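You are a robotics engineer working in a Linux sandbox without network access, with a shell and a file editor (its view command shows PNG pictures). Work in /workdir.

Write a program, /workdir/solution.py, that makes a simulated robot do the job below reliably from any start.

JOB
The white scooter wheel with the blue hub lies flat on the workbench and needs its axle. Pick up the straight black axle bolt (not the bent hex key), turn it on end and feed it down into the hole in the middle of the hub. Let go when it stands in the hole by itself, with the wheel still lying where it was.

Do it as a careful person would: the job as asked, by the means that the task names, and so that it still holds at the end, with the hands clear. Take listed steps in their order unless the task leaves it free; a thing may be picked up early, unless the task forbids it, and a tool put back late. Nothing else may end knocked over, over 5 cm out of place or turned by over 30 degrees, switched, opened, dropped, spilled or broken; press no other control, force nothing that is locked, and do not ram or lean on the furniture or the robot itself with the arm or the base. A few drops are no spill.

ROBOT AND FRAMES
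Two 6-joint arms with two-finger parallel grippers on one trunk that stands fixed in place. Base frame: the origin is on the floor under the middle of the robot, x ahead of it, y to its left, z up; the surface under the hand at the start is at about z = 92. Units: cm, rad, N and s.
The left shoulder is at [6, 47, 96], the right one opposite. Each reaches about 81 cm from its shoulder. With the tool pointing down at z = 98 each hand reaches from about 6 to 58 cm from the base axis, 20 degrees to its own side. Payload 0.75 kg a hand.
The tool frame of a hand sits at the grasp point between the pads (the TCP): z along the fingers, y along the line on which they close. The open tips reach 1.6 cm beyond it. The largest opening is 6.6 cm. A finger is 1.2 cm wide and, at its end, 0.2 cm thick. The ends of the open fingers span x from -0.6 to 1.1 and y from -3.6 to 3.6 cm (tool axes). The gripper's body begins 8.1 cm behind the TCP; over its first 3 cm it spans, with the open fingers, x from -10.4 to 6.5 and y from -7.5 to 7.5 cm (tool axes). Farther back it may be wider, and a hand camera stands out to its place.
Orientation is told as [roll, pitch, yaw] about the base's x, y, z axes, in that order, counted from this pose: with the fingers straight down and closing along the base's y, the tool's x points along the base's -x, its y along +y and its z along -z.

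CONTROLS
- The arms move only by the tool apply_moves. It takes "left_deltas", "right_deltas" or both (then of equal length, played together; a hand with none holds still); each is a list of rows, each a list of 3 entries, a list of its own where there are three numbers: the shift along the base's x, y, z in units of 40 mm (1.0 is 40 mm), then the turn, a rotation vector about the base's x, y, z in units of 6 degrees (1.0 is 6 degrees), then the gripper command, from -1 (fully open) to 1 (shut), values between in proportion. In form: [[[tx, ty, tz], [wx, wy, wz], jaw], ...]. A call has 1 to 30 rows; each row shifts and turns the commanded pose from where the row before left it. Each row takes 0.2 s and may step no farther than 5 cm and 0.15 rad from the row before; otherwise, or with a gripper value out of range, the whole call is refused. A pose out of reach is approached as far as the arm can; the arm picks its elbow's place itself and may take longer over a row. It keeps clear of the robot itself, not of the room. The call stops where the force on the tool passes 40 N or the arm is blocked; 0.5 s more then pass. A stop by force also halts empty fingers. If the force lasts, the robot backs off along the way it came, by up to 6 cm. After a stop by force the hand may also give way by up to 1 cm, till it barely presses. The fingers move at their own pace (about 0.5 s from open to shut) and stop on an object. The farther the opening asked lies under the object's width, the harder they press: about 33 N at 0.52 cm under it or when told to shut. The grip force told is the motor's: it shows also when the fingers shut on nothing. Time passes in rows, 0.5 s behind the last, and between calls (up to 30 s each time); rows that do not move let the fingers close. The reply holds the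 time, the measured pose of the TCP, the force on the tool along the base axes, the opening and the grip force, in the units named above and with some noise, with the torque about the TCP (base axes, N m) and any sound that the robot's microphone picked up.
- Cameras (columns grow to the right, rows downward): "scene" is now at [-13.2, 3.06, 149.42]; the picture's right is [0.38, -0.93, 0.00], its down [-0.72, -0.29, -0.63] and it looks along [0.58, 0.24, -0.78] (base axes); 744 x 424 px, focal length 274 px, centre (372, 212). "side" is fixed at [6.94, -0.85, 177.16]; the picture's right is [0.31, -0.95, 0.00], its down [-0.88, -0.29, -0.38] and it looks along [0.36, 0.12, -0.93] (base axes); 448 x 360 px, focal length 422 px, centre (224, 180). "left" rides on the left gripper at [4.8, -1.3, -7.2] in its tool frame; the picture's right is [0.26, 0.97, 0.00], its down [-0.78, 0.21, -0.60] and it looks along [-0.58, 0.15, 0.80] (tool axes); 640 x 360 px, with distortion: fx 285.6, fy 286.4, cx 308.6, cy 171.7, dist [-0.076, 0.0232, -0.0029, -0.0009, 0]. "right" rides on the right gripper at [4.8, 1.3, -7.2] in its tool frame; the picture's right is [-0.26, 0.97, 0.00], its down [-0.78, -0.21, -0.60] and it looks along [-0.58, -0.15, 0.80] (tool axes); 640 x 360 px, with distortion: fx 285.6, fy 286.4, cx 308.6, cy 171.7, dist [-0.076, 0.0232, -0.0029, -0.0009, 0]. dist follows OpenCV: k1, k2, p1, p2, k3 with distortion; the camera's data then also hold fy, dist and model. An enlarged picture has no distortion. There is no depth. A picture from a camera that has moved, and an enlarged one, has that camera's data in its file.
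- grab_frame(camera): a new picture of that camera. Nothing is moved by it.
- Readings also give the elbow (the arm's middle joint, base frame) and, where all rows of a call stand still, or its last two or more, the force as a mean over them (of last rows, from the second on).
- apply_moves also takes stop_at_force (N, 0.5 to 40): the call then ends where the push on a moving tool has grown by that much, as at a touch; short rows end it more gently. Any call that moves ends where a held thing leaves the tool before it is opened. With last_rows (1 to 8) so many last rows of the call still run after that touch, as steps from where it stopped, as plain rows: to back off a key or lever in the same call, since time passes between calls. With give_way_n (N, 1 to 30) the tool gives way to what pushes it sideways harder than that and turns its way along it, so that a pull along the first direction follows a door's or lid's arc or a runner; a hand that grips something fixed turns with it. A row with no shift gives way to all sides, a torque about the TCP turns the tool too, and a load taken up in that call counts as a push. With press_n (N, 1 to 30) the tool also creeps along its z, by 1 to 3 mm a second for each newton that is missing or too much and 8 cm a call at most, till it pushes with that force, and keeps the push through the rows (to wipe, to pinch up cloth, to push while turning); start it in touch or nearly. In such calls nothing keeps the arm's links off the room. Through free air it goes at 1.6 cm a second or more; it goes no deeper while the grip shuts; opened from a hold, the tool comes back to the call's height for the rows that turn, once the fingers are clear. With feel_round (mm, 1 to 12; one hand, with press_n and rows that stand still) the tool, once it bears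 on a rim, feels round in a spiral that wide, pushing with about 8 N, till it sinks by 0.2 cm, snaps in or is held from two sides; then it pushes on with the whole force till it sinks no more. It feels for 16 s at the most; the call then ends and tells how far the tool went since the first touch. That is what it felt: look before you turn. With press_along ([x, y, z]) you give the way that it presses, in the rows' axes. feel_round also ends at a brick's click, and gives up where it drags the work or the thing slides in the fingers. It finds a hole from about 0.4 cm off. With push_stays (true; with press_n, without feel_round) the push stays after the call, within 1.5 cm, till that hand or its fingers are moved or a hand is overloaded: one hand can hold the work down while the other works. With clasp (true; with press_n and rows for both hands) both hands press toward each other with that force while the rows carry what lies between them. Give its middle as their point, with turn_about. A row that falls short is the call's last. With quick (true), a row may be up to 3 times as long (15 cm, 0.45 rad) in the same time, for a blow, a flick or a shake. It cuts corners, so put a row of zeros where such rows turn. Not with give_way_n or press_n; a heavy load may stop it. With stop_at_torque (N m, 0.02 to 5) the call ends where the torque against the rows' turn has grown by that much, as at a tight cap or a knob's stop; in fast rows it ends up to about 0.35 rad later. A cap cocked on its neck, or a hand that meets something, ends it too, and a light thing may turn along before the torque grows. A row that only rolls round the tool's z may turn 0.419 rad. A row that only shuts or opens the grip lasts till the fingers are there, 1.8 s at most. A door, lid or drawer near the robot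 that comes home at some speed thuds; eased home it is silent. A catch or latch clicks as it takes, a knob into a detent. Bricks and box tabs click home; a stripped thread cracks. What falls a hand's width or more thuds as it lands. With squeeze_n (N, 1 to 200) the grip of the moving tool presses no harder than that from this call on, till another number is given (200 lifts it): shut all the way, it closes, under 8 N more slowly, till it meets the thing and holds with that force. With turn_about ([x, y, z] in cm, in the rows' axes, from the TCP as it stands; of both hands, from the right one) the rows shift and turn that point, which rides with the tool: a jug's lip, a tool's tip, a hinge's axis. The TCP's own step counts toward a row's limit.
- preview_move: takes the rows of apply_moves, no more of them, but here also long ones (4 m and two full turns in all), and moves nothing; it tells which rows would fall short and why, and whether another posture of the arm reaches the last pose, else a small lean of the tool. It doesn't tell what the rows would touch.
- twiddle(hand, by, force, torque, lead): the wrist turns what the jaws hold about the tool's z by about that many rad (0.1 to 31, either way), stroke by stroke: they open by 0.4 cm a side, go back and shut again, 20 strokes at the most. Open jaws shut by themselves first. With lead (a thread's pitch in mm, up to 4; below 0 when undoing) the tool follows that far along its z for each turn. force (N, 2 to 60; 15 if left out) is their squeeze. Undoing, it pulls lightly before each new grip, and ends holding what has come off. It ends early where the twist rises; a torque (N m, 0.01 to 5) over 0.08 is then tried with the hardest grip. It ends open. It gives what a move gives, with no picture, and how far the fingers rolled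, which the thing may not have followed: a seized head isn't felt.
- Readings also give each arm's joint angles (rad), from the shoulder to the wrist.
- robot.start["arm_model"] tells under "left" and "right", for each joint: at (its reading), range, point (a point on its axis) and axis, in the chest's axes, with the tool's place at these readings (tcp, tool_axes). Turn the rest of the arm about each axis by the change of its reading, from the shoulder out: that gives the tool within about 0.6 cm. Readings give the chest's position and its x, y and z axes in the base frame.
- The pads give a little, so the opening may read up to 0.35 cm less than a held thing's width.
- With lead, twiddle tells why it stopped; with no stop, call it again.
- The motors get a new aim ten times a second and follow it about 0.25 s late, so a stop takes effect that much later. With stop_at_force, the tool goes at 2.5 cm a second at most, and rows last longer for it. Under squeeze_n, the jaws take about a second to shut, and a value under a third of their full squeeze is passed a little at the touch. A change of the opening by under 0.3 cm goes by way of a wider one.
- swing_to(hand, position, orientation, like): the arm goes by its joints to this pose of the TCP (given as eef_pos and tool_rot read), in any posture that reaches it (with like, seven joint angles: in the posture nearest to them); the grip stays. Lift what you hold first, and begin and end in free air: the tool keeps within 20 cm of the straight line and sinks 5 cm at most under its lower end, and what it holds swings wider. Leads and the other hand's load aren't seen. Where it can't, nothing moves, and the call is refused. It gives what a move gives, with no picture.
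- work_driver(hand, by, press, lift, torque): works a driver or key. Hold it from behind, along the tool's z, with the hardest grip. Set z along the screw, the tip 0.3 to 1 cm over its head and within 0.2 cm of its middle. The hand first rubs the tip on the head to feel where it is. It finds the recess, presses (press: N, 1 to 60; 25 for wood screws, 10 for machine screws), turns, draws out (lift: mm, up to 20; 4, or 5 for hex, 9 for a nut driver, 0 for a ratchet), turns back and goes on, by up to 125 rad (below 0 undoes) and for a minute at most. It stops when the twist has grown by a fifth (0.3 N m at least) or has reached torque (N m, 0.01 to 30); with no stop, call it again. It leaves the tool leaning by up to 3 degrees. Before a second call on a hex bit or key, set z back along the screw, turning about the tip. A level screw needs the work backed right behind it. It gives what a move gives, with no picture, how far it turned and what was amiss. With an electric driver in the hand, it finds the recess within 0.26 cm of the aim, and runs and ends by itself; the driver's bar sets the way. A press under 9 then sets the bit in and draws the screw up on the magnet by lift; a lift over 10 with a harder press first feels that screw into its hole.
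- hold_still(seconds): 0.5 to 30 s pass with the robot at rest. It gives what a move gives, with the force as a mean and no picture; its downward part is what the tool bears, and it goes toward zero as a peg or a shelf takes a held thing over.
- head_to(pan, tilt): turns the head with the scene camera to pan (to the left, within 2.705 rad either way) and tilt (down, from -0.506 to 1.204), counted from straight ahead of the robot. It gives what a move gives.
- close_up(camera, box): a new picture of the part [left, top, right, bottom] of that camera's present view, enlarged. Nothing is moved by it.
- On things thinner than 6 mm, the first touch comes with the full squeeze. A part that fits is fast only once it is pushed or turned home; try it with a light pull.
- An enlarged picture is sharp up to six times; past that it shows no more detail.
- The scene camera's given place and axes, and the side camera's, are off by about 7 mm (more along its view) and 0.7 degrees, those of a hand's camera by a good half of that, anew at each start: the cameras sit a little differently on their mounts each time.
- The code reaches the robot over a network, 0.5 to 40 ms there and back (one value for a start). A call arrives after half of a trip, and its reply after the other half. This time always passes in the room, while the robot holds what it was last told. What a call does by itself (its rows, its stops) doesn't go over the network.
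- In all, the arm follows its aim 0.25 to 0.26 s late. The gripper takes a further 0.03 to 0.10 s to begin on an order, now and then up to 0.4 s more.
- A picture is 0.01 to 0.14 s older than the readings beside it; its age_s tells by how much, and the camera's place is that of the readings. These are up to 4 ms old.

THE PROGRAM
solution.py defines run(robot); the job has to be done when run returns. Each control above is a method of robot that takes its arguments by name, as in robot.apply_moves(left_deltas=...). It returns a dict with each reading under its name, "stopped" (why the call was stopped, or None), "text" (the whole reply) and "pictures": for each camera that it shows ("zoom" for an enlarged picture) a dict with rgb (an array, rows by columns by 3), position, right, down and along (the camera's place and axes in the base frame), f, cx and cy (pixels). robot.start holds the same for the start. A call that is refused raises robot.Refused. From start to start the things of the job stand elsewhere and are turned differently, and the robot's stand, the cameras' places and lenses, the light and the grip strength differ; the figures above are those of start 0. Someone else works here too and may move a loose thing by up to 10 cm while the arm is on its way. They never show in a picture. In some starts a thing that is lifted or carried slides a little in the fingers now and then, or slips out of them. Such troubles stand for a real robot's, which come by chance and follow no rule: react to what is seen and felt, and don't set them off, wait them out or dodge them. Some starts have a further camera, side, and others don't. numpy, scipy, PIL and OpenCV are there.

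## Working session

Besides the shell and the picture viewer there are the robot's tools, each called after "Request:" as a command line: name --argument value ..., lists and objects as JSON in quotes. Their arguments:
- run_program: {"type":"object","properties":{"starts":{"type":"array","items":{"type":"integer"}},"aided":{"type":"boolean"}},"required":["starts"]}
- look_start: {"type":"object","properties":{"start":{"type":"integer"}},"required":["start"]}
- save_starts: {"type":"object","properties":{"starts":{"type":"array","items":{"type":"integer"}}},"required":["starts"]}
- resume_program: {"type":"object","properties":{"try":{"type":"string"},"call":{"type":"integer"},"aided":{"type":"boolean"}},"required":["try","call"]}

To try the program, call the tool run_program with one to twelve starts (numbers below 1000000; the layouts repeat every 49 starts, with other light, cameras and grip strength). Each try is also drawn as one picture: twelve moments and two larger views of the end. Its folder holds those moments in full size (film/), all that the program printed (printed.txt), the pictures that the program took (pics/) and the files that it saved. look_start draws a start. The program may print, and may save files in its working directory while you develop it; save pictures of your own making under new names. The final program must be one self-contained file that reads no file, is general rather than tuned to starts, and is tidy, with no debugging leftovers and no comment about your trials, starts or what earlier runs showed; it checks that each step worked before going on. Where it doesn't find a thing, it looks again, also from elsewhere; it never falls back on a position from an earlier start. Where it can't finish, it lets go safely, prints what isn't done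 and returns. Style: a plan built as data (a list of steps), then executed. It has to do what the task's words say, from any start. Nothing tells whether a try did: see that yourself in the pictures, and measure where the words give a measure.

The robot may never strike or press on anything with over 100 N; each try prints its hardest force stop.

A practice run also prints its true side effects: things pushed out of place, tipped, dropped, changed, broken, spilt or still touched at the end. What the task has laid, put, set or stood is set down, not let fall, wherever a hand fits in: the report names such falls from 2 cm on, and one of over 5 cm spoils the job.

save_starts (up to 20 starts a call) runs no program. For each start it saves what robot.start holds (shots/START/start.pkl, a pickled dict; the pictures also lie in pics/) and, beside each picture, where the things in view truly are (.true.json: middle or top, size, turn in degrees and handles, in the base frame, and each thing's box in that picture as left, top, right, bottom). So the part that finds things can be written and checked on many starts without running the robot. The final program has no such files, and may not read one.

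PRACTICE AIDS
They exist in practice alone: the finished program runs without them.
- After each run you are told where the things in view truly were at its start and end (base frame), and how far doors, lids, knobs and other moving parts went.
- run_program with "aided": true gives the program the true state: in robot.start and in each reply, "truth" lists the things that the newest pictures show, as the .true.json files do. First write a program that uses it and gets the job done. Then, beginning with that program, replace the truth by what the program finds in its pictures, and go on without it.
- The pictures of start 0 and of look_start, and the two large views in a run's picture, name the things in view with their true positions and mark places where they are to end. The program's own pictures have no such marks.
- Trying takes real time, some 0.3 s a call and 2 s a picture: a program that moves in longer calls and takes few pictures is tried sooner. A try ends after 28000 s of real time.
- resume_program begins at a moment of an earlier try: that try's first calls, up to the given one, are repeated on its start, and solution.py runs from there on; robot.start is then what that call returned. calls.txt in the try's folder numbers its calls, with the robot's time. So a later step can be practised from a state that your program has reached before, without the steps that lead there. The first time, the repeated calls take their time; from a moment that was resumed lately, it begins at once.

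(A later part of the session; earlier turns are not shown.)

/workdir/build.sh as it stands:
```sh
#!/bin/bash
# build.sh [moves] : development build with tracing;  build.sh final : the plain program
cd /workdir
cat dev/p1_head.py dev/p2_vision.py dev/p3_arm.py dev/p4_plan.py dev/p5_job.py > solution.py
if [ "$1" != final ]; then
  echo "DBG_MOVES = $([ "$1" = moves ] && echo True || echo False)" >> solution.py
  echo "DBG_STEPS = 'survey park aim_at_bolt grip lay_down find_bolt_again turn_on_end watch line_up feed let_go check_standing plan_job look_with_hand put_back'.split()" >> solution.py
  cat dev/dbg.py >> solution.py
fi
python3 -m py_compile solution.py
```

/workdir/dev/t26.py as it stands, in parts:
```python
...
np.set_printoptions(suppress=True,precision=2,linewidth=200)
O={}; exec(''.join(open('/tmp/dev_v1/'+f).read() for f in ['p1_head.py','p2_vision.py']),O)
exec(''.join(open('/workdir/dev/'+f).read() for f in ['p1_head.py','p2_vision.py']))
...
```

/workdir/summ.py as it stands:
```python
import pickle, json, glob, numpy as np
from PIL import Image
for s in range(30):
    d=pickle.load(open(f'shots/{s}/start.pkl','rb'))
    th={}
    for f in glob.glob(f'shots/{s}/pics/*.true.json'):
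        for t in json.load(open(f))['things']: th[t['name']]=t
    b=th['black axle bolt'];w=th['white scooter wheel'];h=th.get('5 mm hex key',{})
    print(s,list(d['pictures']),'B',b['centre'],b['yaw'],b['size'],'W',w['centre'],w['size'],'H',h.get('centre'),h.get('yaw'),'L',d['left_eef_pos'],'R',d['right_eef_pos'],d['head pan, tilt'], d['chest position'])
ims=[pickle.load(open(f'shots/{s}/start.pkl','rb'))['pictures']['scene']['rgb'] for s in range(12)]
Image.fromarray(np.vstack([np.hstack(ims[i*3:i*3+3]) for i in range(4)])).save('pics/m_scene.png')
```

```bash
cd /workdir; cat dev/p5_job.py; for f in p1_head p2_vision p3_arm p4_plan p5_job; do diff dev/$f.py /tmp/dev_v1/dev/$f.py; done; cat /tmp/dev_v1/dev/p[1-5]_*.py | md5sum; md5sum /tmp/final_v1.py
```

```text
# -------------------------------------------------------------------- the job

Step = namedtuple("Step", "action arguments")
ATTEMPTS = 10
WORK_AREA = 52.0                             # how far from the wheel the bolt is looked for
HEAD_TILT, HAND_TILT = rad(0.7), rad(6)      # how far the cameras' given axes may be off
HEAD_POSES = ((0.0, 0.78), (0.35, 0.85), (-0.35, 0.85))


class Job:
    """What is known of the bench, the steps, and the plans that are made of them."""

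    def __init__(self, robot):
        self.robot = robot
        self.arms = [Arm(robot, "left"), Arm(robot, "right")]
        self.frames = {}
        self.wheel = self.bolt = self.bench = None
        self.held = None            # the bolt in the axes of the hand that holds it
        self.gripped_at = None      # that hand's pose as it shut
        self.posts = []             # the poses from which a hand has looked at the wheel
        self.picks = []             # (arm, grasp, bolt) of each attempt to pick it up

    # Looking and checking.

    def frame(self, camera):
        self.frames[camera] = View(self.robot.grab_frame(camera=camera)["pictures"][camera])
        return self.frames[camera]

    def close_up(self, camera, point, radius):
        frame = self.frames[camera]
        half = np.minimum(radius * frame.scale_at(point) * frame.size / frame.size[1], frame.size / 2)
        middle = np.clip(frame.project(point), half, frame.size - half)
        box = [int(round(v)) for v in (*(middle - half), *(middle + half))]
        return View(self.robot.close_up(camera=camera, box=box)["pictures"]["zoom"])

    def in_work_area(self, point):
        return np.linalg.norm(point - self.wheel) < WORK_AREA and any(arm.reaches(point) for arm in self.arms)

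    def find_lying_bolt(self, overview, closer):
        """The bolt among the dark streaks of a view; closer(point) gives the view that decides."""
        streaks = [fit_lying_bolt(overview, bar) for bar in dark_bars(overview)
                   if self.in_work_area(along(bar, BOLT_L / 2)) and not overlaps_wheel(overview, bar, self.wheel)]
        for guess, _ in sorted(streaks, key=lambda entry: -entry[1])[:5]:
            view = closer(along(guess, BOLT_L / 2))
            bolt, value = fit_lying_bolt(view, guess)
            if value > 0.42 and has_bolt_shape(view, bolt) and has_free_ends(view, bolt):
                return bolt
        return None

    def look_with_head(self, pan, tilt):
        self.robot.head_to(pan=pan, tilt=tilt)
        frame = self.frame("scene")
        overview = self.close_up("scene", frame.on_level(frame.centre, BENCH), 28.0)
        wheel = find_wheel(overview)
        if wheel is not None:
            self.wheel = wheel
            self.bolt = self.find_lying_bolt(overview, lambda point: self.close_up("scene", point, 7.0))

    def look_with_hand(self, arm):
        post = plan_watching(arm, self.wheel, self.frames["scene"].position, self.posts)
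        if post is not None:
            self.watch(arm, post)
            views, wide = self.views_of_wheel(arm), self.frames[arm.name]
            if not stands_in_hub(views, self.wheel):
                turn_to_hub(wide, self.wheel)
                register(wide, self.wheel, HAND_TILT)
                self.bolt = find_fallen_bolt(views, self.wheel) or self.find_lying_bolt(wide, lambda point: wide)
            self.park(arm)

    def views_of_wheel(self, watcher):
        """Close views from the head and the watching hand, both registered on the wheel's rim."""
        head, hand = (self.close_up(camera, self.wheel + 4.5 * UP, 8.5) for camera in ("scene", watcher.name))
        seen = register(head, self.wheel, HEAD_TILT)
        if seen is None or np.linalg.norm(seen - self.wheel) > 1.5:
            raise Setback("the wheel is not where it was")
        turn_to_hub(hand, self.wheel)
        if register(hand, self.wheel, HAND_TILT) is None:
            raise Setback("the watching hand does not see the wheel")
        return head, hand

    def measure_held(self, arm, watcher, doubt, lean_doubt):
        """See where the bolt stands over the wheel, and so how it sits in the hand."""
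        self.check_held(arm)
        views = self.views_of_wheel(watcher)
        guess = in_base(self.held, arm.pose)
        for doubts in ((doubt, lean_doubt), (1.5, 0.3)):
            bolt, values = fit_bolt(views, guess, *doubts, HUB_TOP)
            if values.min() > 0.25:
                self.held = in_tool(bolt, arm.pose)
                return bolt
        raise Setback("the bolt is not to be seen in the hand")

    def is_lined_up(self, bolt, offset, lean):
        return np.linalg.norm((bolt.tip - self.wheel)[:2]) < offset and bolt.axis[2] > np.cos(lean)

    def check_held(self, arm):
        if not arm.holds_bolt():
            raise Setback("the bolt is not between the fingers")

    # Steps.

    def survey(self):
        """Find the wheel and the lying bolt: with the head camera, and failing that with the hands'."""
        self.wheel = self.bolt = None
        for pan, tilt in HEAD_POSES:
            if self.bolt is None:
                self.look_with_head(pan, tilt)
        if self.wheel is None:
            raise Setback("the wheel is not to be seen")
        for arm in self.arms:
            if self.bolt is None:
                self.look_with_hand(arm)
        self.bench = BenchMap(self.frames["scene"], self.wheel, self.bolt)

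    def park(self, arm):
        goal = Pose(PARK * [1, -arm.side, 1], tool_axes(0.0, np.pi / 2))
        if arm.opening == SHUT:
            arm.set_opening(GRASP_OPENING)
        if np.linalg.norm(arm.pose.place - goal.place) > 3:
            arm.rise_to(CLEAR_H)
            arm.opening = OPEN
            arm.go(goal, within=3.0)

    def aim_at_bolt(self, arm, grasp):
        """Bring the hand over the bolt, and find it anew with the hand's camera."""
        surveyed = self.bolt
        for higher, height_doubt in [(3.5, 0.3)] + 3 * [(0.0, 0.8)]:
            expected = self.bolt
            arm.go(look_pose(arm, expected, grasp, higher))
            view = self.frame(arm.name)
            centre_on_fingers(view, arm.pose)
            self.bolt, value = fit_lying_bolt(view, expected, 1.4, height_doubt)
            moved = np.linalg.norm(self.bolt.tip - surveyed.tip) > 5.5 or self.bolt.axis @ surveyed.axis < 0.9
            if moved or value < 0.38:
                break
            if not higher and np.linalg.norm(self.bolt.tip - expected.tip) < 1.2:
                return
        raise Setback("the bolt is not where it was")

    def grip(self, arm, grasp):
        low = grasp_pose(self.bolt, grasp)
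        arm.set_opening(GRASP_OPENING)
        arm.go(shifted(low, 2.4 * UP), within=0.25)
        arm.go(shifted(low, 1.2 * UP), within=0.2)
        arm.touch_down(low, beyond=0.7)
        arm.set_opening(SHUT)
        self.held, self.gripped_at = in_tool(self.bolt, low), arm.pose
        self.check_held(arm)
        arm.rise_to(CARRY_H)
        self.check_held(arm)

    def pick_up(self, arm, grasp):
        self.picks.append((arm, grasp, self.bolt))
        self.aim_at_bolt(arm, grasp)
        self.grip(arm, grasp)

    def lay_down(self, arm, pose):
        low = Pose(np.append(pose.place[:2], self.gripped_at.place[2]), pose.axes)
        arm.go(arm.eased(shifted(low, 5.0 * UP)))
        self.check_held(arm)
        arm.go(shifted(low, 1.2 * UP), within=0.3)
        self.set_down(arm)

    def set_down(self, arm):
        """Sink until the bench bears the hand or the bolt, and open."""
        arm.touch_down(Pose(np.append(arm.pose.place[:2], BENCH), arm.pose.axes), beyond=0.0)
        arm.set_opening(GRASP_OPENING)

    def put_back(self, arm):
        arm.rise_to(CLEAR_H)
        arm.go(arm.eased(Pose(np.append(self.gripped_at.place[:2], CLEAR_H), self.gripped_at.axes)))
        self.lay_down(arm, self.gripped_at)

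    def find_bolt_again(self, arm):
        self.survey()
        if self.bolt is None or grasp_value(arm, self.bolt, FEEDING_GRASP, self.bench) <= 0:
            raise Setback("the bolt does not lie where it was laid")

    def turn_on_end(self, arm, azimuth):
        arm.go(feeding_pose(self.held, self.wheel + HOVER_TIP * UP, azimuth))
        self.check_held(arm)

    def watch(self, watcher, pose):
        self.posts.append(pose)
        watcher.go(pose, within=1.0)
        self.frame(watcher.name)

    def line_up(self, arm, watcher, azimuth):
        """Bring the bolt upright, its tip just over the middle of the hole."""
        self.measure_held(arm, watcher, 1.2, 0.12)
        for _ in range(6):
            goal = feeding_pose(self.held, self.wheel + (WHEEL_H + 0.9) * UP, azimuth)
            if tool_angles(goal.axes)[1] < FLATTEST:
                raise Setback("the bolt has turned too far in the fingers")
            arm.go(goal, within=0.12)
            if self.is_lined_up(self.measure_held(arm, watcher, 0.3, 0.04), 0.25, rad(2)):
                return
        raise Setback("the bolt won't come upright over the hole")

    def feed(self, arm, watcher, azimuth):
        """Lower the bolt through the hub until its tip is at the bench."""
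        for _ in range(4):
            arm.touch_down(feeding_pose(self.held, self.wheel + 0.15 * UP, azimuth), beyond=0.0)
            bolt = self.measure_held(arm, watcher, 0.3, 0.03)
            if not self.is_lined_up(bolt, 0.45, rad(5)):
                self.line_up(arm, watcher, azimuth)
            elif bolt.tip[2] < BENCH + 0.4:
                return
        raise Setback("the bolt won't go down into the hole")

    def let_go(self, arm):
        arm.set_opening(1.6)
        arm.set_opening(4.0)
        back = -heading(tool_angles(arm.pose.axes)[0])
        arm.go(shifted(arm.pose, 2.0 * back + 2.0 * UP))
        arm.go(shifted(arm.pose, 4.0 * back + 5.0 * UP))

    def check_standing(self, watcher):
        if not stands_in_hub(self.views_of_wheel(watcher), self.wheel):
            raise Setback("the bolt does not stand in the hub")

    # Plans.

    def plan_clearing(self):
        """The steps that empty the hands and take them out of the view."""
        steps = []
        for arm in sorted(self.arms, key=Arm.holds_bolt):
            if arm.holds_bolt():
                steps.append(Step(self.put_back, (arm,)))
            steps.append(Step(self.park, (arm,)))
        return steps

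    def plan_giving_up(self):
        return ([Step(self.set_down, (arm,)) for arm in self.arms if arm.holds_bolt()]
                + [Step(self.park, (arm,)) for arm in self.arms])

    def failed_grasps(self):
        """Each (arm, grasp) that has been tried twice on the bolt where it now lies."""
        counts = Counter((arm, grasp) for arm, grasp, bolt in self.picks
                         if np.linalg.norm(bolt.tip - self.bolt.tip) < 2.5)
        return {pick for pick, count in counts.items() if count >= 2}

    def can_grip_to_feed(self, arm):
        return (self.bolt is not None and (arm, FEEDING_GRASP) not in self.failed_grasps()
                and grasp_value(arm, self.bolt, FEEDING_GRASP, self.bench) > 0.55)

    def plan_job(self):
        """The steps from the bench as it has just been surveyed to the finished job."""
        head = self.frames["scene"].position
        options = []
        for feeder, watcher in (self.arms, self.arms[::-1]):
            value, azimuth = plan_feeding(feeder, self.wheel, head)
            post = plan_watching(watcher, self.wheel, head, self.posts)
            if value > 0 and post is not None:
                options.append((value + 0.8 * self.can_grip_to_feed(feeder), feeder, watcher, azimuth, post))
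        for _, feeder, watcher, azimuth, post in sorted(options, key=lambda option: -option[0]):
            ending = [Step(self.check_standing, (watcher,)),
                      Step(self.park, (watcher,))]
            if self.bolt is None:
                return [Step(self.watch, (watcher, post))] + ending
            feeding = [Step(self.pick_up, (feeder, FEEDING_GRASP)),
                       Step(self.turn_on_end, (feeder, azimuth)),
                       Step(self.watch, (watcher, post)),
                       Step(self.line_up, (feeder, watcher, azimuth)),
                       Step(self.feed, (feeder, watcher, azimuth)),
                       Step(self.let_go, (feeder,)),
                       Step(self.park, (feeder,))]
            if self.can_grip_to_feed(feeder):
                return feeding + ending
            relay = plan_relay(self.arms, feeder, self.bolt, self.bench, self.failed_grasps())
            if relay is not None:
                arm, grasp, pose = relay
                return [Step(self.pick_up, (arm, grasp)),
                        Step(self.lay_down, (arm, pose)),
                        Step(self.park, (arm,)),
                        Step(self.find_bolt_again, (feeder,))] + feeding + ending
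        raise Setback("neither arm can bring the bolt to the wheel")


def execute(plan):
    for step in plan:
        step.action(*step.arguments)


def run(robot):
    job = Job(robot)
    for _ in range(ATTEMPTS):
        try:
            execute(job.plan_clearing() + [Step(job.survey, ())])
            execute(job.plan_job())
        except (Setback, robot.Refused) as trouble:
            print(f"Setback: {trouble}.")
        else:
            print("Done: the bolt stands in the hub by itself.")
            return
    for make_plan in (job.plan_clearing, job.plan_giving_up):
        with suppress(Setback, robot.Refused):
            execute(make_plan())
    print("Not done: the bolt has not been stood in the hub.")
200,213d199
< def likely_bolts(view, points):
<     """The lying bolts with their middle at one of these points that best fit the picture:
<     up to two, since the bolt may touch another dark thing."""
<     azimuths = np.linspace(0, 2 * np.pi, 72, endpoint=False)
<     middles, azimuths = np.repeat(points, len(azimuths), 0), np.tile(azimuths, len(points))
<     axes = heading(azimuths)
<     scores = outline_score(view, middles - BOLT_L / 2 * axes, axes, 0.25)
<     for _ in range(2):
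<         best = scores.argmax()
<         if scores[best] > 0.3:
<             yield lying_bolt(*middles[best, :2], azimuths[best])
<         scores[np.linalg.norm(middles - middles[best], axis=1) < 3.0] = 0
< 
< 
215c201
<     """Guesses at the bolt in the dark streaks on the bench."""
---
>     """Each dark streak on the bench of about the bolt's size, as a guess at the bolt."""
218a205
>     bars = []
221,222c208,214
<         if 4.5 < np.linalg.norm(np.ptp(flat, axis=0)) < 25:
<             yield from likely_bolts(view, flat[::len(flat) // 200 + 1])
---
>         axes = np.linalg.svd(flat - flat.mean(0), full_matrices=False)[2]
>         extent = flat @ axes.T
>         length, width = np.ptp(extent, axis=0)[:2]
>         if 4.5 < length < 10.5 and width < 3.0:
>             middle = (extent.min(0) + extent.max(0)) / 2 @ axes
>             bars.append(lying_bolt(*middle[:2], azimuth_of(axes[0])))
>     return bars
180c180,183
<         arm.go(feeding_pose(self.held, self.wheel + HOVER_TIP * UP, azimuth))
---
>         goal = feeding_pose(self.held, self.wheel + HOVER_TIP * UP, azimuth)
>         arm.rise_to(goal.place[2])
>         self.check_held(arm)
>         arm.go(goal)
2a05b900946f15dbe7238d52e2a222dc  -
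2a05b900946f15dbe7238d52e2a222dc  /tmp/final_v1.py
```

```bash
cd /workdir; sed -i "s#/tmp/dev_v1/'#/tmp/dev_v1/dev/'#" dev/t26.py; ls runs | wc -l; ls runs | tail -40 | tr '\n' ' '; export OMP_NUM_THREADS=1 OPENBLAS_NUM_THREADS=1; (timeout 550 python3 dev/t26.py 0 > /tmp/t26_0.txt 2>&1 &) ; timeout 550 python3 dev/t26.py 1 > /tmp/t26_1.txt 2>&1; sleep 10; cat /tmp/t26_0.txt /tmp/t26_1.txt
```

```text
159
020_start147 020_start148 020_start149 020_start150 020_start151 020_start152 020_start153 021_start154 021_start155 021_start156 021_start157 021_start158 021_start159 021_start160 021_start161 021_start162 021_start163 021_start164 021_start165 022_start30 022_start31 022_start32 022_start33 022_start34 022_start35 022_start36 022_start37 022_start38 022_start39 023_start40 023_start41 023_start42 023_start43 023_start44 023_start45 023_start46 023_start47 023_start48 024_start44 024_start45 024_start45 no close-up [(array([54.81,  8.37]), np.float64(0.51)), (array([59.4 ,  6.98]), np.float64(0.34)), (array([22.86, 12.15]), np.float64(0.24))]
37 [0.   0.   3.16 7.76 1.52 7.57] [ 0.    0.    5.   10.    2.35 11.69] [0.   0.   1.   4.   0.49 4.06]
015_start72 (1, 1, 3, 8) [(array([21.18, 13.86]), 0.63), (array([35.64,  1.8 ]), 0.61), (array([21.19, 13.81]), 0.59), (array([35.75,  1.86]), 0.56)]
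016_start99 (0, 1, 3, 8) [(array([20.88, 11.06]), 0.59), (array([38.68, 13.5 ]), 0.58), (array([20.91, 12.38]), 0.56), (array([54.69,  7.76]), 0.4)]
021_start161 (1, 2, 3, 7) [(array([21.27,  2.71]), 0.59), (array([21.21,  0.93]), 0.59), (array([ 48.49, -28.46]), 0.54), (array([ 55.52, -12.94]), 0.38)]
022_start31 (1, 1, 3, 7) [(array([19.59, 13.97]), 0.68), (array([36.58, -1.9 ]), 0.58), (array([36.39, -1.94]), 0.54), (array([19.59, 13.1 ]), 0.5)]
023_start45 no close-up [(array([54.83,  8.36]), np.float64(0.49)), (array([59.41,  6.99]), np.float64(0.34)), (array([22.86, 12.13]), np.float64(0.24))]
36 [0.08 0.14 3.17 7.97 1.46 7.92] [ 1.    2.    4.   11.    2.14 11.23] [0.   0.   2.   6.   0.56 4.12]
```

```bash
cd /workdir; ls runs/024_start45; python3 dev/summ.py runs/024_* | cut -c1-220 | head -60; cat dev/summ.py
```

```text
calls.txt
film
film.png
pics
printed.txt
solution.py
trace.txt
024_start44 grip:LG(0,116,0,0) !!the bolt is not between the fingers. grip:LG(0,116,0,0) !!the bolt is not between the fingers. grip:LG(0,116,0,0) !!the bolt is not between the fingers. !! the bolt has not been stood in 
024_start45 (z-2.1 l9 s0.32) (z2.1 l111 s0.06) (z0.3 l90 s0.15) (z0.0 l75 s0.11) (z1.5 l103 s0.09) (z-0.3 l44 s0.25) (z1.2 l125 s0.26) (z-1.7 l59 s0.26) (z0.2 l90 s0.19) (z-0.1 l74 s0.19) grip:LG(0,42,0,20) lay_ grip:LG(
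import sys,re,json,glob,numpy as np
for d in sorted(sys.argv[1:],key=lambda s:(s.split('_')[0],int(s.split('start')[1].strip('/')))):
    L=open(d+'/trace.txt').read().split('\n')
    out=[]; cur=None; ws=[]
    for l in L:
        m=re.match(r'\[(\w+) t=(\S+)\] (\w+) ?(.*)',l)
        if m:
            n=m[3]
            if n=='grip': out.append('grip:'+m[4].replace('left ','L').replace('right ','R'))
            elif n in('line_up','feed','put_back','lay_down','let_go','check_standing','stand_up','lift_out'): out.append(n[:4])
        elif 'fit_bolt' in l:
            m=re.search(r'-> B\(mid .* tip \[(.*?)\] az \S+ lean (\S+)\) \[(.*?)\]',l)
            s=[float(x) for x in m[3].split()]; z=float(m[1].split()[2])
            out.append('(z%.1f l%.0f s%.2f)'%(z-92,float(m[2]),min(s)))
        elif l.startswith(('SETB','Setb','Not')): out.append('!!'+l[9:45])
        elif '!!' in l: out.append(l.strip()[:90])
        m=re.search(r'\. \d+ \w+ \d+ P\(\[.*?\] \[(.*?)\]\).* w (0\.\d+|1\.[0-4]\d*) ',l)
        if m: ws.append(float(m[2])); pitch=m[1].split()[1:]
    print(d.split('/')[1], ' '.join(out), 'w',min(ws or [0]),max(ws or [0]),'pitch/roll',pitch if ws else '')
```

```bash
cd /workdir; cat dev/t9.py | head -80; export OMP_NUM_THREADS=1; timeout 400 python3 dev/t9.py 1 40 2>&1 | tail -20
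```

```text
# kinematic dry run of whole plans for displaced bolts, with real bench maps
import pickle,json,glob,time,sys,re
from PIL import Image
exec(''.join(open('/workdir/dev/'+f).read() for f in ['p1_head.py','p2_vision.py','p3_arm.py','p4_plan.py','p5_job.py']))
np.set_printoptions(suppress=True,precision=1,linewidth=200)
def load(f):
    d=json.load(open(f.replace('.png','.json'))); d['rgb']=np.array(Image.open(f).convert('RGB')); return View(d)
class Rb: Refused=KeyError
rng=np.random.default_rng(int(sys.argv[1]))
def send(s,aims): s.aim=s.pose=aims[-1]; s.width=0.6 if s.opening==SHUT else s.opening
DIP=[]; OUT=[]
def follow(s,path):
    zs=[s.forward(q).place[2] for q in path]; DIP.append(min(zs[-1],s.pose.place[2])-min(zs))
    if s.holds_bolt() and len(path)>4:
        ps=np.array([s.forward(q).place for q in path]); a,b=s.pose.place,ps[-1]
        OUT.append((min(a[0],b[0])-ps[:,0].min(), ps[:,0].min()-(wheel[0]-22.5), np.abs(np.diff(path,axis=0)).max(), np.linalg.norm(np.diff(ps,axis=0),axis=1).max(), ps[:,0].max()-max(a[0],b[0])))
        if os.environ.get('B') and OUT[-1][0]>2.0:
            sys.stdout.write('BULGE %s %s %s from %s %s to %s %s minx %.1f edge %.1f\n'%(s.name,traceback.extract_stack()[-4].name,len(path),a,np.degrees(tool_angles(s.pose.axes)),b,np.degrees(tool_angles(s.forward(path[-1]).axes)),ps[:,0].min(),OUT[-1][1]))
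    send(s,[s.forward(path[-1])])
def td(s,pose,beyond): s.pose=s.aim=Pose(np.append(pose.place[:2],max(pose.place[2],93.5)),pose.axes)
Arm.send=send; Arm.follow=follow; Arm.touch_down=td
from collections import Counter
import traceback,os
_go=Arm.go
def go(s,goal,within=0.6):
    try: _go(s,goal,within)
    except Setback:
        if os.environ.get('V') and S.get('nw',0)<2:
            S['nw']=S.get('nw',0)+1
            sys.stdout.write('   NOWAY %s %s\n      from %s %s q %s\n      to   %s %s q %s leeway %.2f\n'%(s.name,[f.name for f in traceback.extract_stack()[2:-1]],s.pose.place,np.degrees(tool_angles(s.pose.axes)),np.degrees(s.joints(s.pose)),goal.place,np.degrees(tool_angles(goal.axes)),np.degrees(s.joints(goal)),s.leeway(goal)))
        raise
Arm.go=go
C=Counter()
runs=[d for d in glob.glob('/workdir/runs/01[01]_start*') if int(d.split('start')[1])<30]
for it in range(int(sys.argv[2])):
    d=runs[rng.integers(len(runs))]; s=int(d.split('start')[1])
    rb=Rb(); rb.start=pickle.load(open(f'/workdir/shots/{s}/start.pkl','rb'))
    th={}
    for f in glob.glob(f'/workdir/shots/{s}/pics/*.true.json'):
        for t in json.load(open(f))['things']: th[t['name']]=t
    fr=load(sorted(glob.glob(d+'/pics/*_scene.png'))[1]); ov=load(sorted(glob.glob(d+'/pics/*_zoom.png'))[0]); wheel=find_wheel(ov)
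    b=th['black axle bolt']; off=wheel[:2]-th['white scooter wheel']['centre'][:2]
    b0=lying_bolt(*(b['centre'][:2]+off),rad(b['yaw']+180)); bench=BenchMap(fr,wheel,b0)
    tries=0
    while True:
        xy=b['centre'][:2]+off+rng.uniform(4,10)*heading(rng.uniform(0,7))[:2]; bolt=lying_bolt(*xy,rng.uniform(0,7))
        if os.environ.get('FAR'): xy=b['centre'][:2]+off+[2.5,0]+10*heading(rng.uniform(-1.3,1.3))[:2]; bolt=lying_bolt(*xy,rng.uniform(0,7))
        tries+=1
        if bench.room(along(bolt,np.linspace(0,6.8,5)[:,None]))>0.6 or tries>3000: break
    S=dict(bolt=bolt,log=[]); err={n:rng.normal(size=3)*[1,1,.4] for n in('left','right')}
    def survey(j): j.frames['scene']=fr; j.wheel=wheel; j.bolt=S['bolt']; j.bench=bench
    def aim(j,arm,g):
        arm.go(look_pose(arm,j.bolt,g,3.5)); j.bolt=Bolt(j.bolt.tip+err[arm.name],j.bolt.axis); arm.go(look_pose(arm,j.bolt,g)); S['log'].append((arm.name[0],*np.degrees(g[:4]).round().astype(int).tolist())); S['g']=g
    def sd(j,arm):
        g=S['g']._replace(skew=0.); b=lying_bolt(0,0,0); bb=in_base(in_tool(b,grasp_pose(b,g)),arm.pose); m=along(bb,3.4)-err[arm.name]; S['bolt']=lying_bolt(m[0],m[1],azimuth_of(bb.axis)); arm.set_opening(2.8)
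    def mh(j,arm,w,d,l):
        if d>1:
            if S.get('fault',rng.random()<.3): S['fault']=False; raise Setback('fault')
            j.held=Bolt(j.held.tip+rng.normal(size=3)*.8,turn(rng.normal(size=3)*.05)@j.held.axis)
        return in_base(j.held,arm.pose)
    Job.survey=survey; Job.aim_at_bolt=aim; Job.set_down=sd; Job.measure_held=mh; Job.frame=lambda j,c:None; Job.check_standing=lambda j,w:None
    msgs=[]; print_=print
    globals()['print']=lambda m: msgs.append(m)
    t=time.time(); run(rb); del globals()['print']
    msgs2=[m for m in msgs[:-1] if 'fault' not in m]
    C[msgs[-1][:4]]+=1; C['setb']+=bool(msgs2); C['flat']+=any(l[2]<50 for l in S['log']); C['skew']+=any(l[4] for l in S['log'])
    if msgs2: print(s,xy,'%.0f'%np.degrees(azimuth_of(bolt.axis)),'wheel',wheel[:2],S['log'][:5],dict(Counter(m[9:40] for m in msgs2)),msgs[-1][:4],'%.0fs'%(time.time()-t),flush=True)
print(C,np.sort(DIP)[-8:])

OUT=np.array(OUT); print('carries',len(OUT)); np.set_printoptions(precision=2)
for i,n in enumerate(['bulge to front','edge distance','joint step','tcp step','bulge back']): print(n,np.percentile(OUT[:,i],[0,5,25,50,75,95,100]))
Counter({'Done': 40, 'flat': 3, 'setb': 0, 'skew': 0}) [0. 0. 0. 0. 0. 0. 0. 0.]
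carries 85
bulge to front [-1.06 -0.89 -0.58 -0.19  0.    1.29  7.76]
edge distance [ 1.74  3.25  6.2   8.65 10.93 18.09 18.98]
joint step [0.04 0.08 0.12 0.16 0.32 0.4  0.41]
tcp step [0.12 0.47 0.9  1.39 1.63 2.15 2.49]
bulge back [-2.22 -1.57 -0.39  0.    0.    0.    0.  ]
```

```bash
cd /workdir; cut -c1-230 runs/024_start44/trace.txt | grep -v 'fit_lying\|dark_width' | head -150; cat runs/024_start44/printed.txt
```

```text
[None t=None] park left
      . 1 left 8 P([ 25.73  40.   116.28] [-0.  89.7 -0.3]) aim- [-0.2  0.2 -0.1] w 6.62 F [9.7, -4.7, 9.9] 
     go left P([ 26.  40. 116.] [-0. 90.  0.]) miss [-0.27  0.    0.28] [-0.3 -0.3 -0. ] calls 1 w 6.62
[1 t=2.3] park right
      . 2 right 4 P([ 25.85 -39.88 116.33] [-0.1 89.7 -0.2]) aim- [-0.34 -0.26 -0.15] w 6.57 F [8.9, 2.5, 9.9] 
     go right P([ 26. -40. 116.] [-0. 90.  0.]) miss [-0.15  0.12  0.33] [-0.2 -0.3 -0.1] calls 1 w 6.57
[2 t=3.6] survey 
[6 t=4.7] plan_job 
[6 t=4.7] aim_at_bolt left G(0,116,0,0)
      . 7 left 27 P([ 40.16  11.3  100.23] [-150.5  115.1   -2.8]) aim- [ 0.39 -0.52  0.18] w 6.62 F [-12.0, 17.8, -5.3] 
      . 8 left 1 P([ 40.44  10.87 101.46] [-151.6  116.    -0.1]) aim- [-0.07  0.08  1.63] w 6.62 F [13.7, -20.2, 6.3] 
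     go left P([ 40.26  11.06 101.55] [-151.  116.    0.]) miss [ 0.18 -0.19 -0.09] [ 0.1  0.  -0.5] calls 2 w 6.62
      . 10 left 2 P([39.91 11.6  98.03] [-152.8  115.8   -0.3]) aim- [ 0.08 -0.03  1.36] w 6.62 F [12.8, -19.5, 3.4] 
     go left P([40.06 11.58 97.81] [-152.4  116.     0. ]) miss [-0.15  0.02  0.22] [ 0.1  0.3 -0.4] calls 1 w 6.62
[11 t=17.5] grip left G(0,116,0,0)
      . 12 left 3 P([39.9  11.65 98.01] [-152.8  116.     0.3]) aim- [ 0.09 -0.08  1.38] w 2.8 F [11.4, -19.3, 1.7] 
      . 13 left 2 P([38.69 11.27 95.77] [-153.5  116.     0.2]) aim- [ 0.13 -0.08 -0.59] w 2.8 F [2.4, -3.0, 6.5] 
     go left P([38.72 11.33 95.54] [-153.8  116.     0. ]) miss [-0.03 -0.06  0.23] [-0.2 -0.1  0.4] calls 1 w 2.8
      . 14 left 1 P([38.6  11.2  94.25] [-154.1  115.8   -0.1]) aim- [ 0.23  0.06 -0.51] w 2.8 F [1.9, -4.2, 7.0] 
     go left P([38.72 11.33 94.34] [-153.8  116.     0. ]) miss [-0.12 -0.13 -0.09] [ 0.   0.2 -0.3] calls 1 w 2.8
      . 15 left 1 P([38.79 11.41 93.84] [-153.8  115.9   -0.5]) aim- [ 0.26  0.08 -0.29] w 2.8 F [-3.2, 2.2, 3.5] 
      . 16 left 1 P([38.86 11.35 93.43] [-153.8  116.     0.2]) aim- [ 0.01 -0.04 -0.16] w 2.8 F [3.3, -5.0, 5.8] 
      . 17 left 1 P([38.78 11.27 93.41] [-153.8  116.2    0.3]) aim- [-0.05  0.02 -0.34] w 2.8 F [0.1, 3.0, 2.6] 
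      . 18 left 1 P([38.77 11.27 93.34] [-153.9  116.1    0.1]) aim- [-0.18  0.05 -0.51] w 2.79 F [-0.9, 0.8, 4.9] 
      . 19 left 1 P([38.77 11.28 93.33] [-154.1  116.3    0. ]) aim- [-0.23  0.1  -0.7 ] w 2.78 F [8.1, -13.6, 13.6] 
      . 20 left 1 P([38.76 11.3  93.33] [-154.2  116.4    0.5]) aim- [-0.27  0.13 -0.9 ] w 2.76 F [9.5, -16.1, 15.9] 
      . 21 left 1 P([38.73 11.36 93.31] [-154.1  116.4    0.3]) aim- [-0.44  0.41 -1.27] w 2.66 F [7.9, -9.9, 12.2] 
      . 22 left 1 P([38.71 11.34 93.32] [-154.1  116.4    0.3]) aim- [-0.12 -0.02 -0.49] w 2.72 F [-0.9, 4.8, 3.8] 
      . 23 left 3 P([38.55 11.48 93.29] [-153.9  116.1   -0.3]) aim- [ 0.04 -0.16 -0.46] w 0.0 F [2.1, -4.0, 9.7] ([37.4, 15.0, 92.5], 5.0, 30)
Setback: the bolt is not between the fingers.
[23 t=28.7] park left
      . 24 left 3 P([38.47 11.16 93.35] [-154.5  116.2    0.3]) aim- [ 0.12  0.16 -0.52] w 2.73 F [3.2, -6.9, 7.1] 
      . 25 left 4 P([ 38.68  11.22 102.55] [-154.   115.9   -0.3]) aim- [0.04 0.01 2.09] w 2.77 F [-1.1, 1.4, -9.2] 
     go left P([ 38.47  11.16 103.  ] [-154.5  116.2    0.3]) miss [ 0.21  0.06 -0.45] [0.3 0.5 0.5] calls 1 w 2.77
      . 26 left 27 P([ 25.89  40.36 116.59] [ 0.8 87.4 -0.4]) aim- [-0.29  0.12  0.12] w 6.61 F [3.1, -2.2, -4.9] 
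     go left P([ 26.  40. 116.] [-0. 90.  0.]) miss [-0.11  0.36  0.59] [-0.4 -2.6  0.8] calls 1 w 6.61
[26 t=37.7] park right
[26 t=37.7] survey 
[30 t=38.7] plan_job 
[30 t=38.7] aim_at_bolt left G(0,116,0,0)
      . 32 left 31 P([ 36.3   15.58 100.52] [-174.   114.7   -1.9]) aim- [ 0.39 -0.71  0.1 ] w 6.61 F [-7.1, 10.4, -2.0] 
      . 33 left 1 P([ 36.82  15.07 101.62] [-174.9  115.9   -0.1]) aim- [ 0.36 -0.23  1.65] w 6.61 F [-0.9, -1.0, -7.3] 
     go left P([ 36.83  15.27 101.55] [-174.4  116.     0. ]) miss [-0.01 -0.2   0.07] [ 0.1  0.1 -0.5] calls 3 w 6.61
      . 35 left 2 P([36.43 15.85 97.74] [-175.4  116.     0.4]) aim- [ 0.4  -0.09 -0.51] w 6.61 F [0.8, -3.2, 7.2] 
     go left P([36.62 15.89 97.65] [-175.  116.    0.]) miss [-0.19 -0.04  0.09] [-0.4 -0.  -0.4] calls 1 w 6.61
[36 t=52.5] grip left G(0,116,0,0)
      . 37 left 3 P([36.49 15.96 97.59] [-175.4  116.2    0.2]) aim- [ 0.34 -0.2  -0.36] w 2.78 F [1.1, -0.5, 5.7] 
      . 38 left 1 P([35.51 15.7  95.62] [-174.7  115.9    0. ]) aim- [ 0.09 -0.2  -0.48] w 2.78 F [2.0, -2.3, 6.7] 
     go left P([35.39 15.79 95.51] [-174.8  116.     0. ]) miss [ 0.12 -0.09  0.11] [-0.   0.1  0.1] calls 1 w 2.78
      . 39 left 1 P([35.34 15.8  94.2 ] [-174.7  115.9    0. ]) aim- [ 0.1  -0.2  -0.37] w 2.78 F [2.6, -2.6, 6.0] 
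     go left P([35.39 15.79 94.31] [-174.8  116.     0. ]) miss [-0.05  0.01 -0.11] [-0.   0.1  0.1] calls 1 w 2.78
      . 40 left 1 P([35.34 15.82 93.93] [-174.8  115.9   -0.2]) aim- [ 0.14 -0.23 -0.3 ] w 2.78 F [1.0, 0.5, 6.2] 
      . 41 left 1 P([35.36 15.79 93.8 ] [-174.9  115.9   -0.1]) aim- [ 0.17 -0.23 -0.37] w 2.78 F [1.2, -1.5, 6.4] 
      . 42 left 1 P([35.38 15.69 93.57] [-175.5  116.1    0.3]) aim- [ 0.17 -0.12 -0.34] w 2.78 F [0.9, -3.1, 6.5] 
      . 43 left 1 P([35.31 15.88 93.3 ] [-174.5  115.9   -0.2]) aim- [ 0.2  -0.05 -0.3 ] w 2.78 F [0.8, 1.1, 4.0] 
      . 44 left 1 P([35.33 15.85 93.28] [-174.5  116.1   -0.1]) aim- [ 0.29 -0.26 -0.46] w 2.84 F [0.9, -4.7, 11.7] 
      . 45 left 1 P([35.34 15.85 93.31] [-174.9  116.2    0.1]) aim- [ 0.36 -0.25 -0.72] w 2.89 F [-2.5, -5.3, 17.5] 
      . 46 left 1 P([35.34 15.87 93.32] [-174.9  116.     0.3]) aim- [ 0.36 -0.25 -1.02] w 2.87 F [-2.0, -6.5, 17.9] 
      . 47 left 1 P([35.31 15.92 93.31] [-175.  116.    0.]) aim- [ 0.2  -0.09 -0.31] w 2.75 F [-0.7, 1.0, 2.5] 
      . 48 left 3 P([35.33 16.03 93.27] [-174.7  115.9   -0.2]) aim- [ 0.18 -0.2  -0.27] w 0.64 F [-0.6, 1.1, 3.7] ([37.4, 15.3, 92.5], 5.0, 30)
      . 49 left 3 P([35.58 15.99 99.17] [-173.9  116.1   -0.2]) aim- [ 0.08 -0.2   1.54] w 0.02 F [0.0, -1.0, -9.4] ([36.8, 15.3, 92.6], 1.0, 30)
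     go left P([35.33 16.03 99.  ] [-174.7  115.9   -0.2]) miss [ 0.25 -0.04  0.17] [ 0.1 -0.2  0.8] calls 1 w 0.02
Setback: the bolt is not between the fingers.
[49 t=64.6] park left
      . 50 left 3 P([35.57 15.98 99.22] [-173.7  116.1   -0.2]) aim- [ 0.09 -0.19  1.49] w 2.81 F [-1.5, 2.1, -1.3] 
      . 51 left 2 P([ 35.56  16.01 103.01] [-173.5  116.1   -0.4]) aim- [ 0.07 -0.09  1.49] w 2.81 F [0.7, 0.1, -9.9] 
     go left P([ 35.57  15.98 103.  ] [-173.7  116.1   -0.2]) miss [-0.01  0.03  0.01] [0.2 0.  0.1] calls 1 w 2.81
      . 53 left 31 P([ 25.93  40.44 116.16] [ 0.4 87.5 -0.3]) aim- [-0.08 -0.08  0.37] w 6.61 F [1.1, -0.4, -10.7] 
     go left P([ 26.  40. 116.] [-0. 90.  0.]) miss [-0.07  0.44  0.16] [-0.3 -2.5  0.4] calls 2 w 6.61
[53 t=75.0] park right
[53 t=75.0] survey 
[57 t=76.0] plan_job 
[57 t=76.0] aim_at_bolt left G(0,116,0,0)
      . 59 left 32 P([ 35.68  15.53 100.79] [-178.2  114.6   -1.9]) aim- [ 0.44 -0.72 -0.13] w 6.61 F [-8.1, 13.1, -4.2] 
      . 60 left 1 P([ 36.1   15.43 101.71] [-178.8  116.1    0. ]) aim- [0.36 0.04 0.82] w 6.61 F [8.6, -16.3, 3.4] 
     go left P([ 36.24  15.65 101.55] [-178.5  116.     0. ]) miss [-0.14 -0.22  0.16] [ 0.  -0.1 -0.2] calls 3 w 6.61
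      . 62 left 2 P([36.12 16.4  97.53] [-179.   115.6    0.3]) aim- [ 0.34 -0.18 -0.53] w 6.61 F [0.7, -2.7, 7.9] 
     go left P([36.1  16.3  97.74] [-179.2  116.     0. ]) miss [ 0.02  0.1  -0.21] [-0.3  0.4  0.2] calls 1 w 6.61
[63 t=89.9] grip left G(0,116,0,0)
      . 64 left 3 P([36.09 16.48 97.26] [-179.   115.6    0.1]) aim- [ 0.37 -0.26 -0.26] w 2.8 F [-4.0, 4.8, 1.1] 
      . 65 left 1 P([34.89 16.14 95.76] [-178.9  115.8    0. ]) aim- [ 0.2  -0.22 -0.5 ] w 2.8 F [2.3, -2.3, 6.3] 
     go left P([34.86 16.28 95.53] [-178.7  116.     0. ]) miss [ 0.03 -0.14  0.23] [-0.   0.2 -0.2] calls 1 w 2.8
      . 66 left 1 P([34.86 16.23 94.2 ] [-178.7  116.     0.3]) aim- [ 0.15 -0.16 -0.37] w 2.8 F [1.0, -2.4, 7.3] 
     go left P([34.86 16.28 94.33] [-178.7  116.     0. ]) miss [-0.   -0.05 -0.13] [-0.3 -0.  -0. ] calls 1 w 2.8
      . 67 left 1 P([34.81 16.28 94.06] [-178.8  116.     0.3]) aim- [ 0.2  -0.15 -0.43] w 2.8 F [2.0, -2.9, 7.2] 
      . 68 left 1 P([34.89 16.37 93.88] [-178.8  116.4   -0.2]) aim- [ 0.15 -0.21 -0.49] w 2.8 F [1.9, -2.2, 5.8] 
      . 69 left 1 P([34.73 16.38 93.59] [-178.6  115.7   -0.3]) aim- [ 0.19 -0.29 -0.48] w 2.8 F [-0.9, 2.6, 2.4] 
      . 70 left 1 P([34.83 16.21 93.38] [-178.7  115.9    0. ]) aim- [ 0.28 -0.19 -0.44] w 2.8 F [-0.3, -1.9, 5.9] 
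      . 71 left 1 P([34.86 16.18 93.31] [-178.6  116.     0.1]) aim- [ 0.27 -0.09 -0.57] w 2.8 F [0.7, -3.2, 8.4] 
      . 72 left 1 P([34.88 16.17 93.3 ] [-178.9  116.2    0.1]) aim- [ 0.24  0.03 -0.76] w 2.84 F [0.6, -8.9, 14.4] 
      . 73 left 1 P([34.87 16.17 93.29] [-179.1  116.4    0.2]) aim- [ 0.23  0.14 -0.94] w 2.84 F [-0.4, -9.2, 16.6] 
      . 74 left 1 P([34.87 16.2  93.3 ] [-179.1  116.3    0.2]) aim- [ 0.21  0.45 -1.21] w 2.79 F [-1.2, -7.7, 16.1] 
      . 75 left 1 P([34.88 16.22 93.3 ] [-178.9  116.4    0.3]) aim- [ 0.18  0.52 -1.4 ] w 2.73 F [0.3, -7.1, 16.8] 
      . 76 left 1 P([34.86 16.23 93.29] [-178.9  116.3    0.2]) aim- [ 0.15  0.64 -1.65] w 2.71 F [0.2, -8.9, 17.3] 
      . 77 left 1 P([34.87 16.2  93.31] [-179.2  116.4    0.4]) aim- [ 0.23  0.11 -0.96] w 2.85 F [-0.5, -8.4, 17.1] 
      . 78 left 3 P([34.96 16.55 93.26] [-178.9  116.3    0. ]) aim- [ 0.14 -0.24 -0.91] w 0.64 F [-2.1, 3.0, 11.4] ([36.9, 15.6, 92.6], 1.0, 35)
      . 79 left 3 P([35.03 16.36 98.6 ] [-178.7  116.2    0.3]) aim- [ 0.39 -0.34  1.48] w 0.63 F [0.4, 1.6, -9.9] ([37.1, 15.5, 97.9], 1.0, 35)
     go left P([34.96 16.55 99.  ] [-178.9  116.3    0. ]) miss [ 0.07 -0.19 -0.4 ] [-0.3  0.1  0.2] calls 1 w 0.63
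[79 t=104.5] turn_on_end left -1.14
      . 80 left 2 P([ 35.11  16.25 103.06] [-178.3  116.6    0.3]) aim- [ 0.28 -0.07  1.62] w 0.01 F [-0.1, 0.6, -8.8] ([33.1, 16.5, 94.0], -5.0, 20)
     go left P([ 35.03  16.36 103.18] [-178.7  116.2    0.3]) miss [ 0.08 -0.11 -0.12] [ 0.  -0.4  0.5] calls 1 w 0.01
Setback: the bolt is not between the fingers.
[80 t=105.5] park left
      . 81 left 3 P([ 35.13  16.26 103.1 ] [-178.1  116.6    0.3]) aim- [ 0.26 -0.08  1.58] w 2.79 F [2.6, -4.7, 3.9] 
      . 83 left 32 P([ 26.05  40.28 116.5 ] [-0.  87.5 -0.5]) aim- [-0.12  0.07  0.21] w 6.6 F [-0.1, -1.0, -9.3] 
     go left P([ 26.  40. 116.] [-0. 90.  0.]) miss [0.05 0.28 0.5 ] [-0.5 -2.5 -0. ] calls 2 w 6.6
[83 t=114.7] park right
[83 t=114.7] park left
[83 t=114.7] park right
Not done: the bolt has not been stood in the hub.
end 83 114.7 (([34.1, 17.0, 92.5], 27.0, 90), [50.0, 22.0, 93.2])
t=28.7 Setback: the bolt is not between the fingers.
t=64.6 Setback: the bolt is not between the fingers.
t=105.5 Setback: the bolt is not between the fingers.
t=114.7 Not done: the bolt has not been stood in the hub.
t=114.7 end 83 114.7 (([34.1, 17.0, 92.5], 27.0, 90), [50.0, 22.0, 93.2])
```

```bash
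cd /workdir; ./build.sh moves; grep -n '^ATTEMPTS' solution.py
```

```text
763:ATTEMPTS = 10
```

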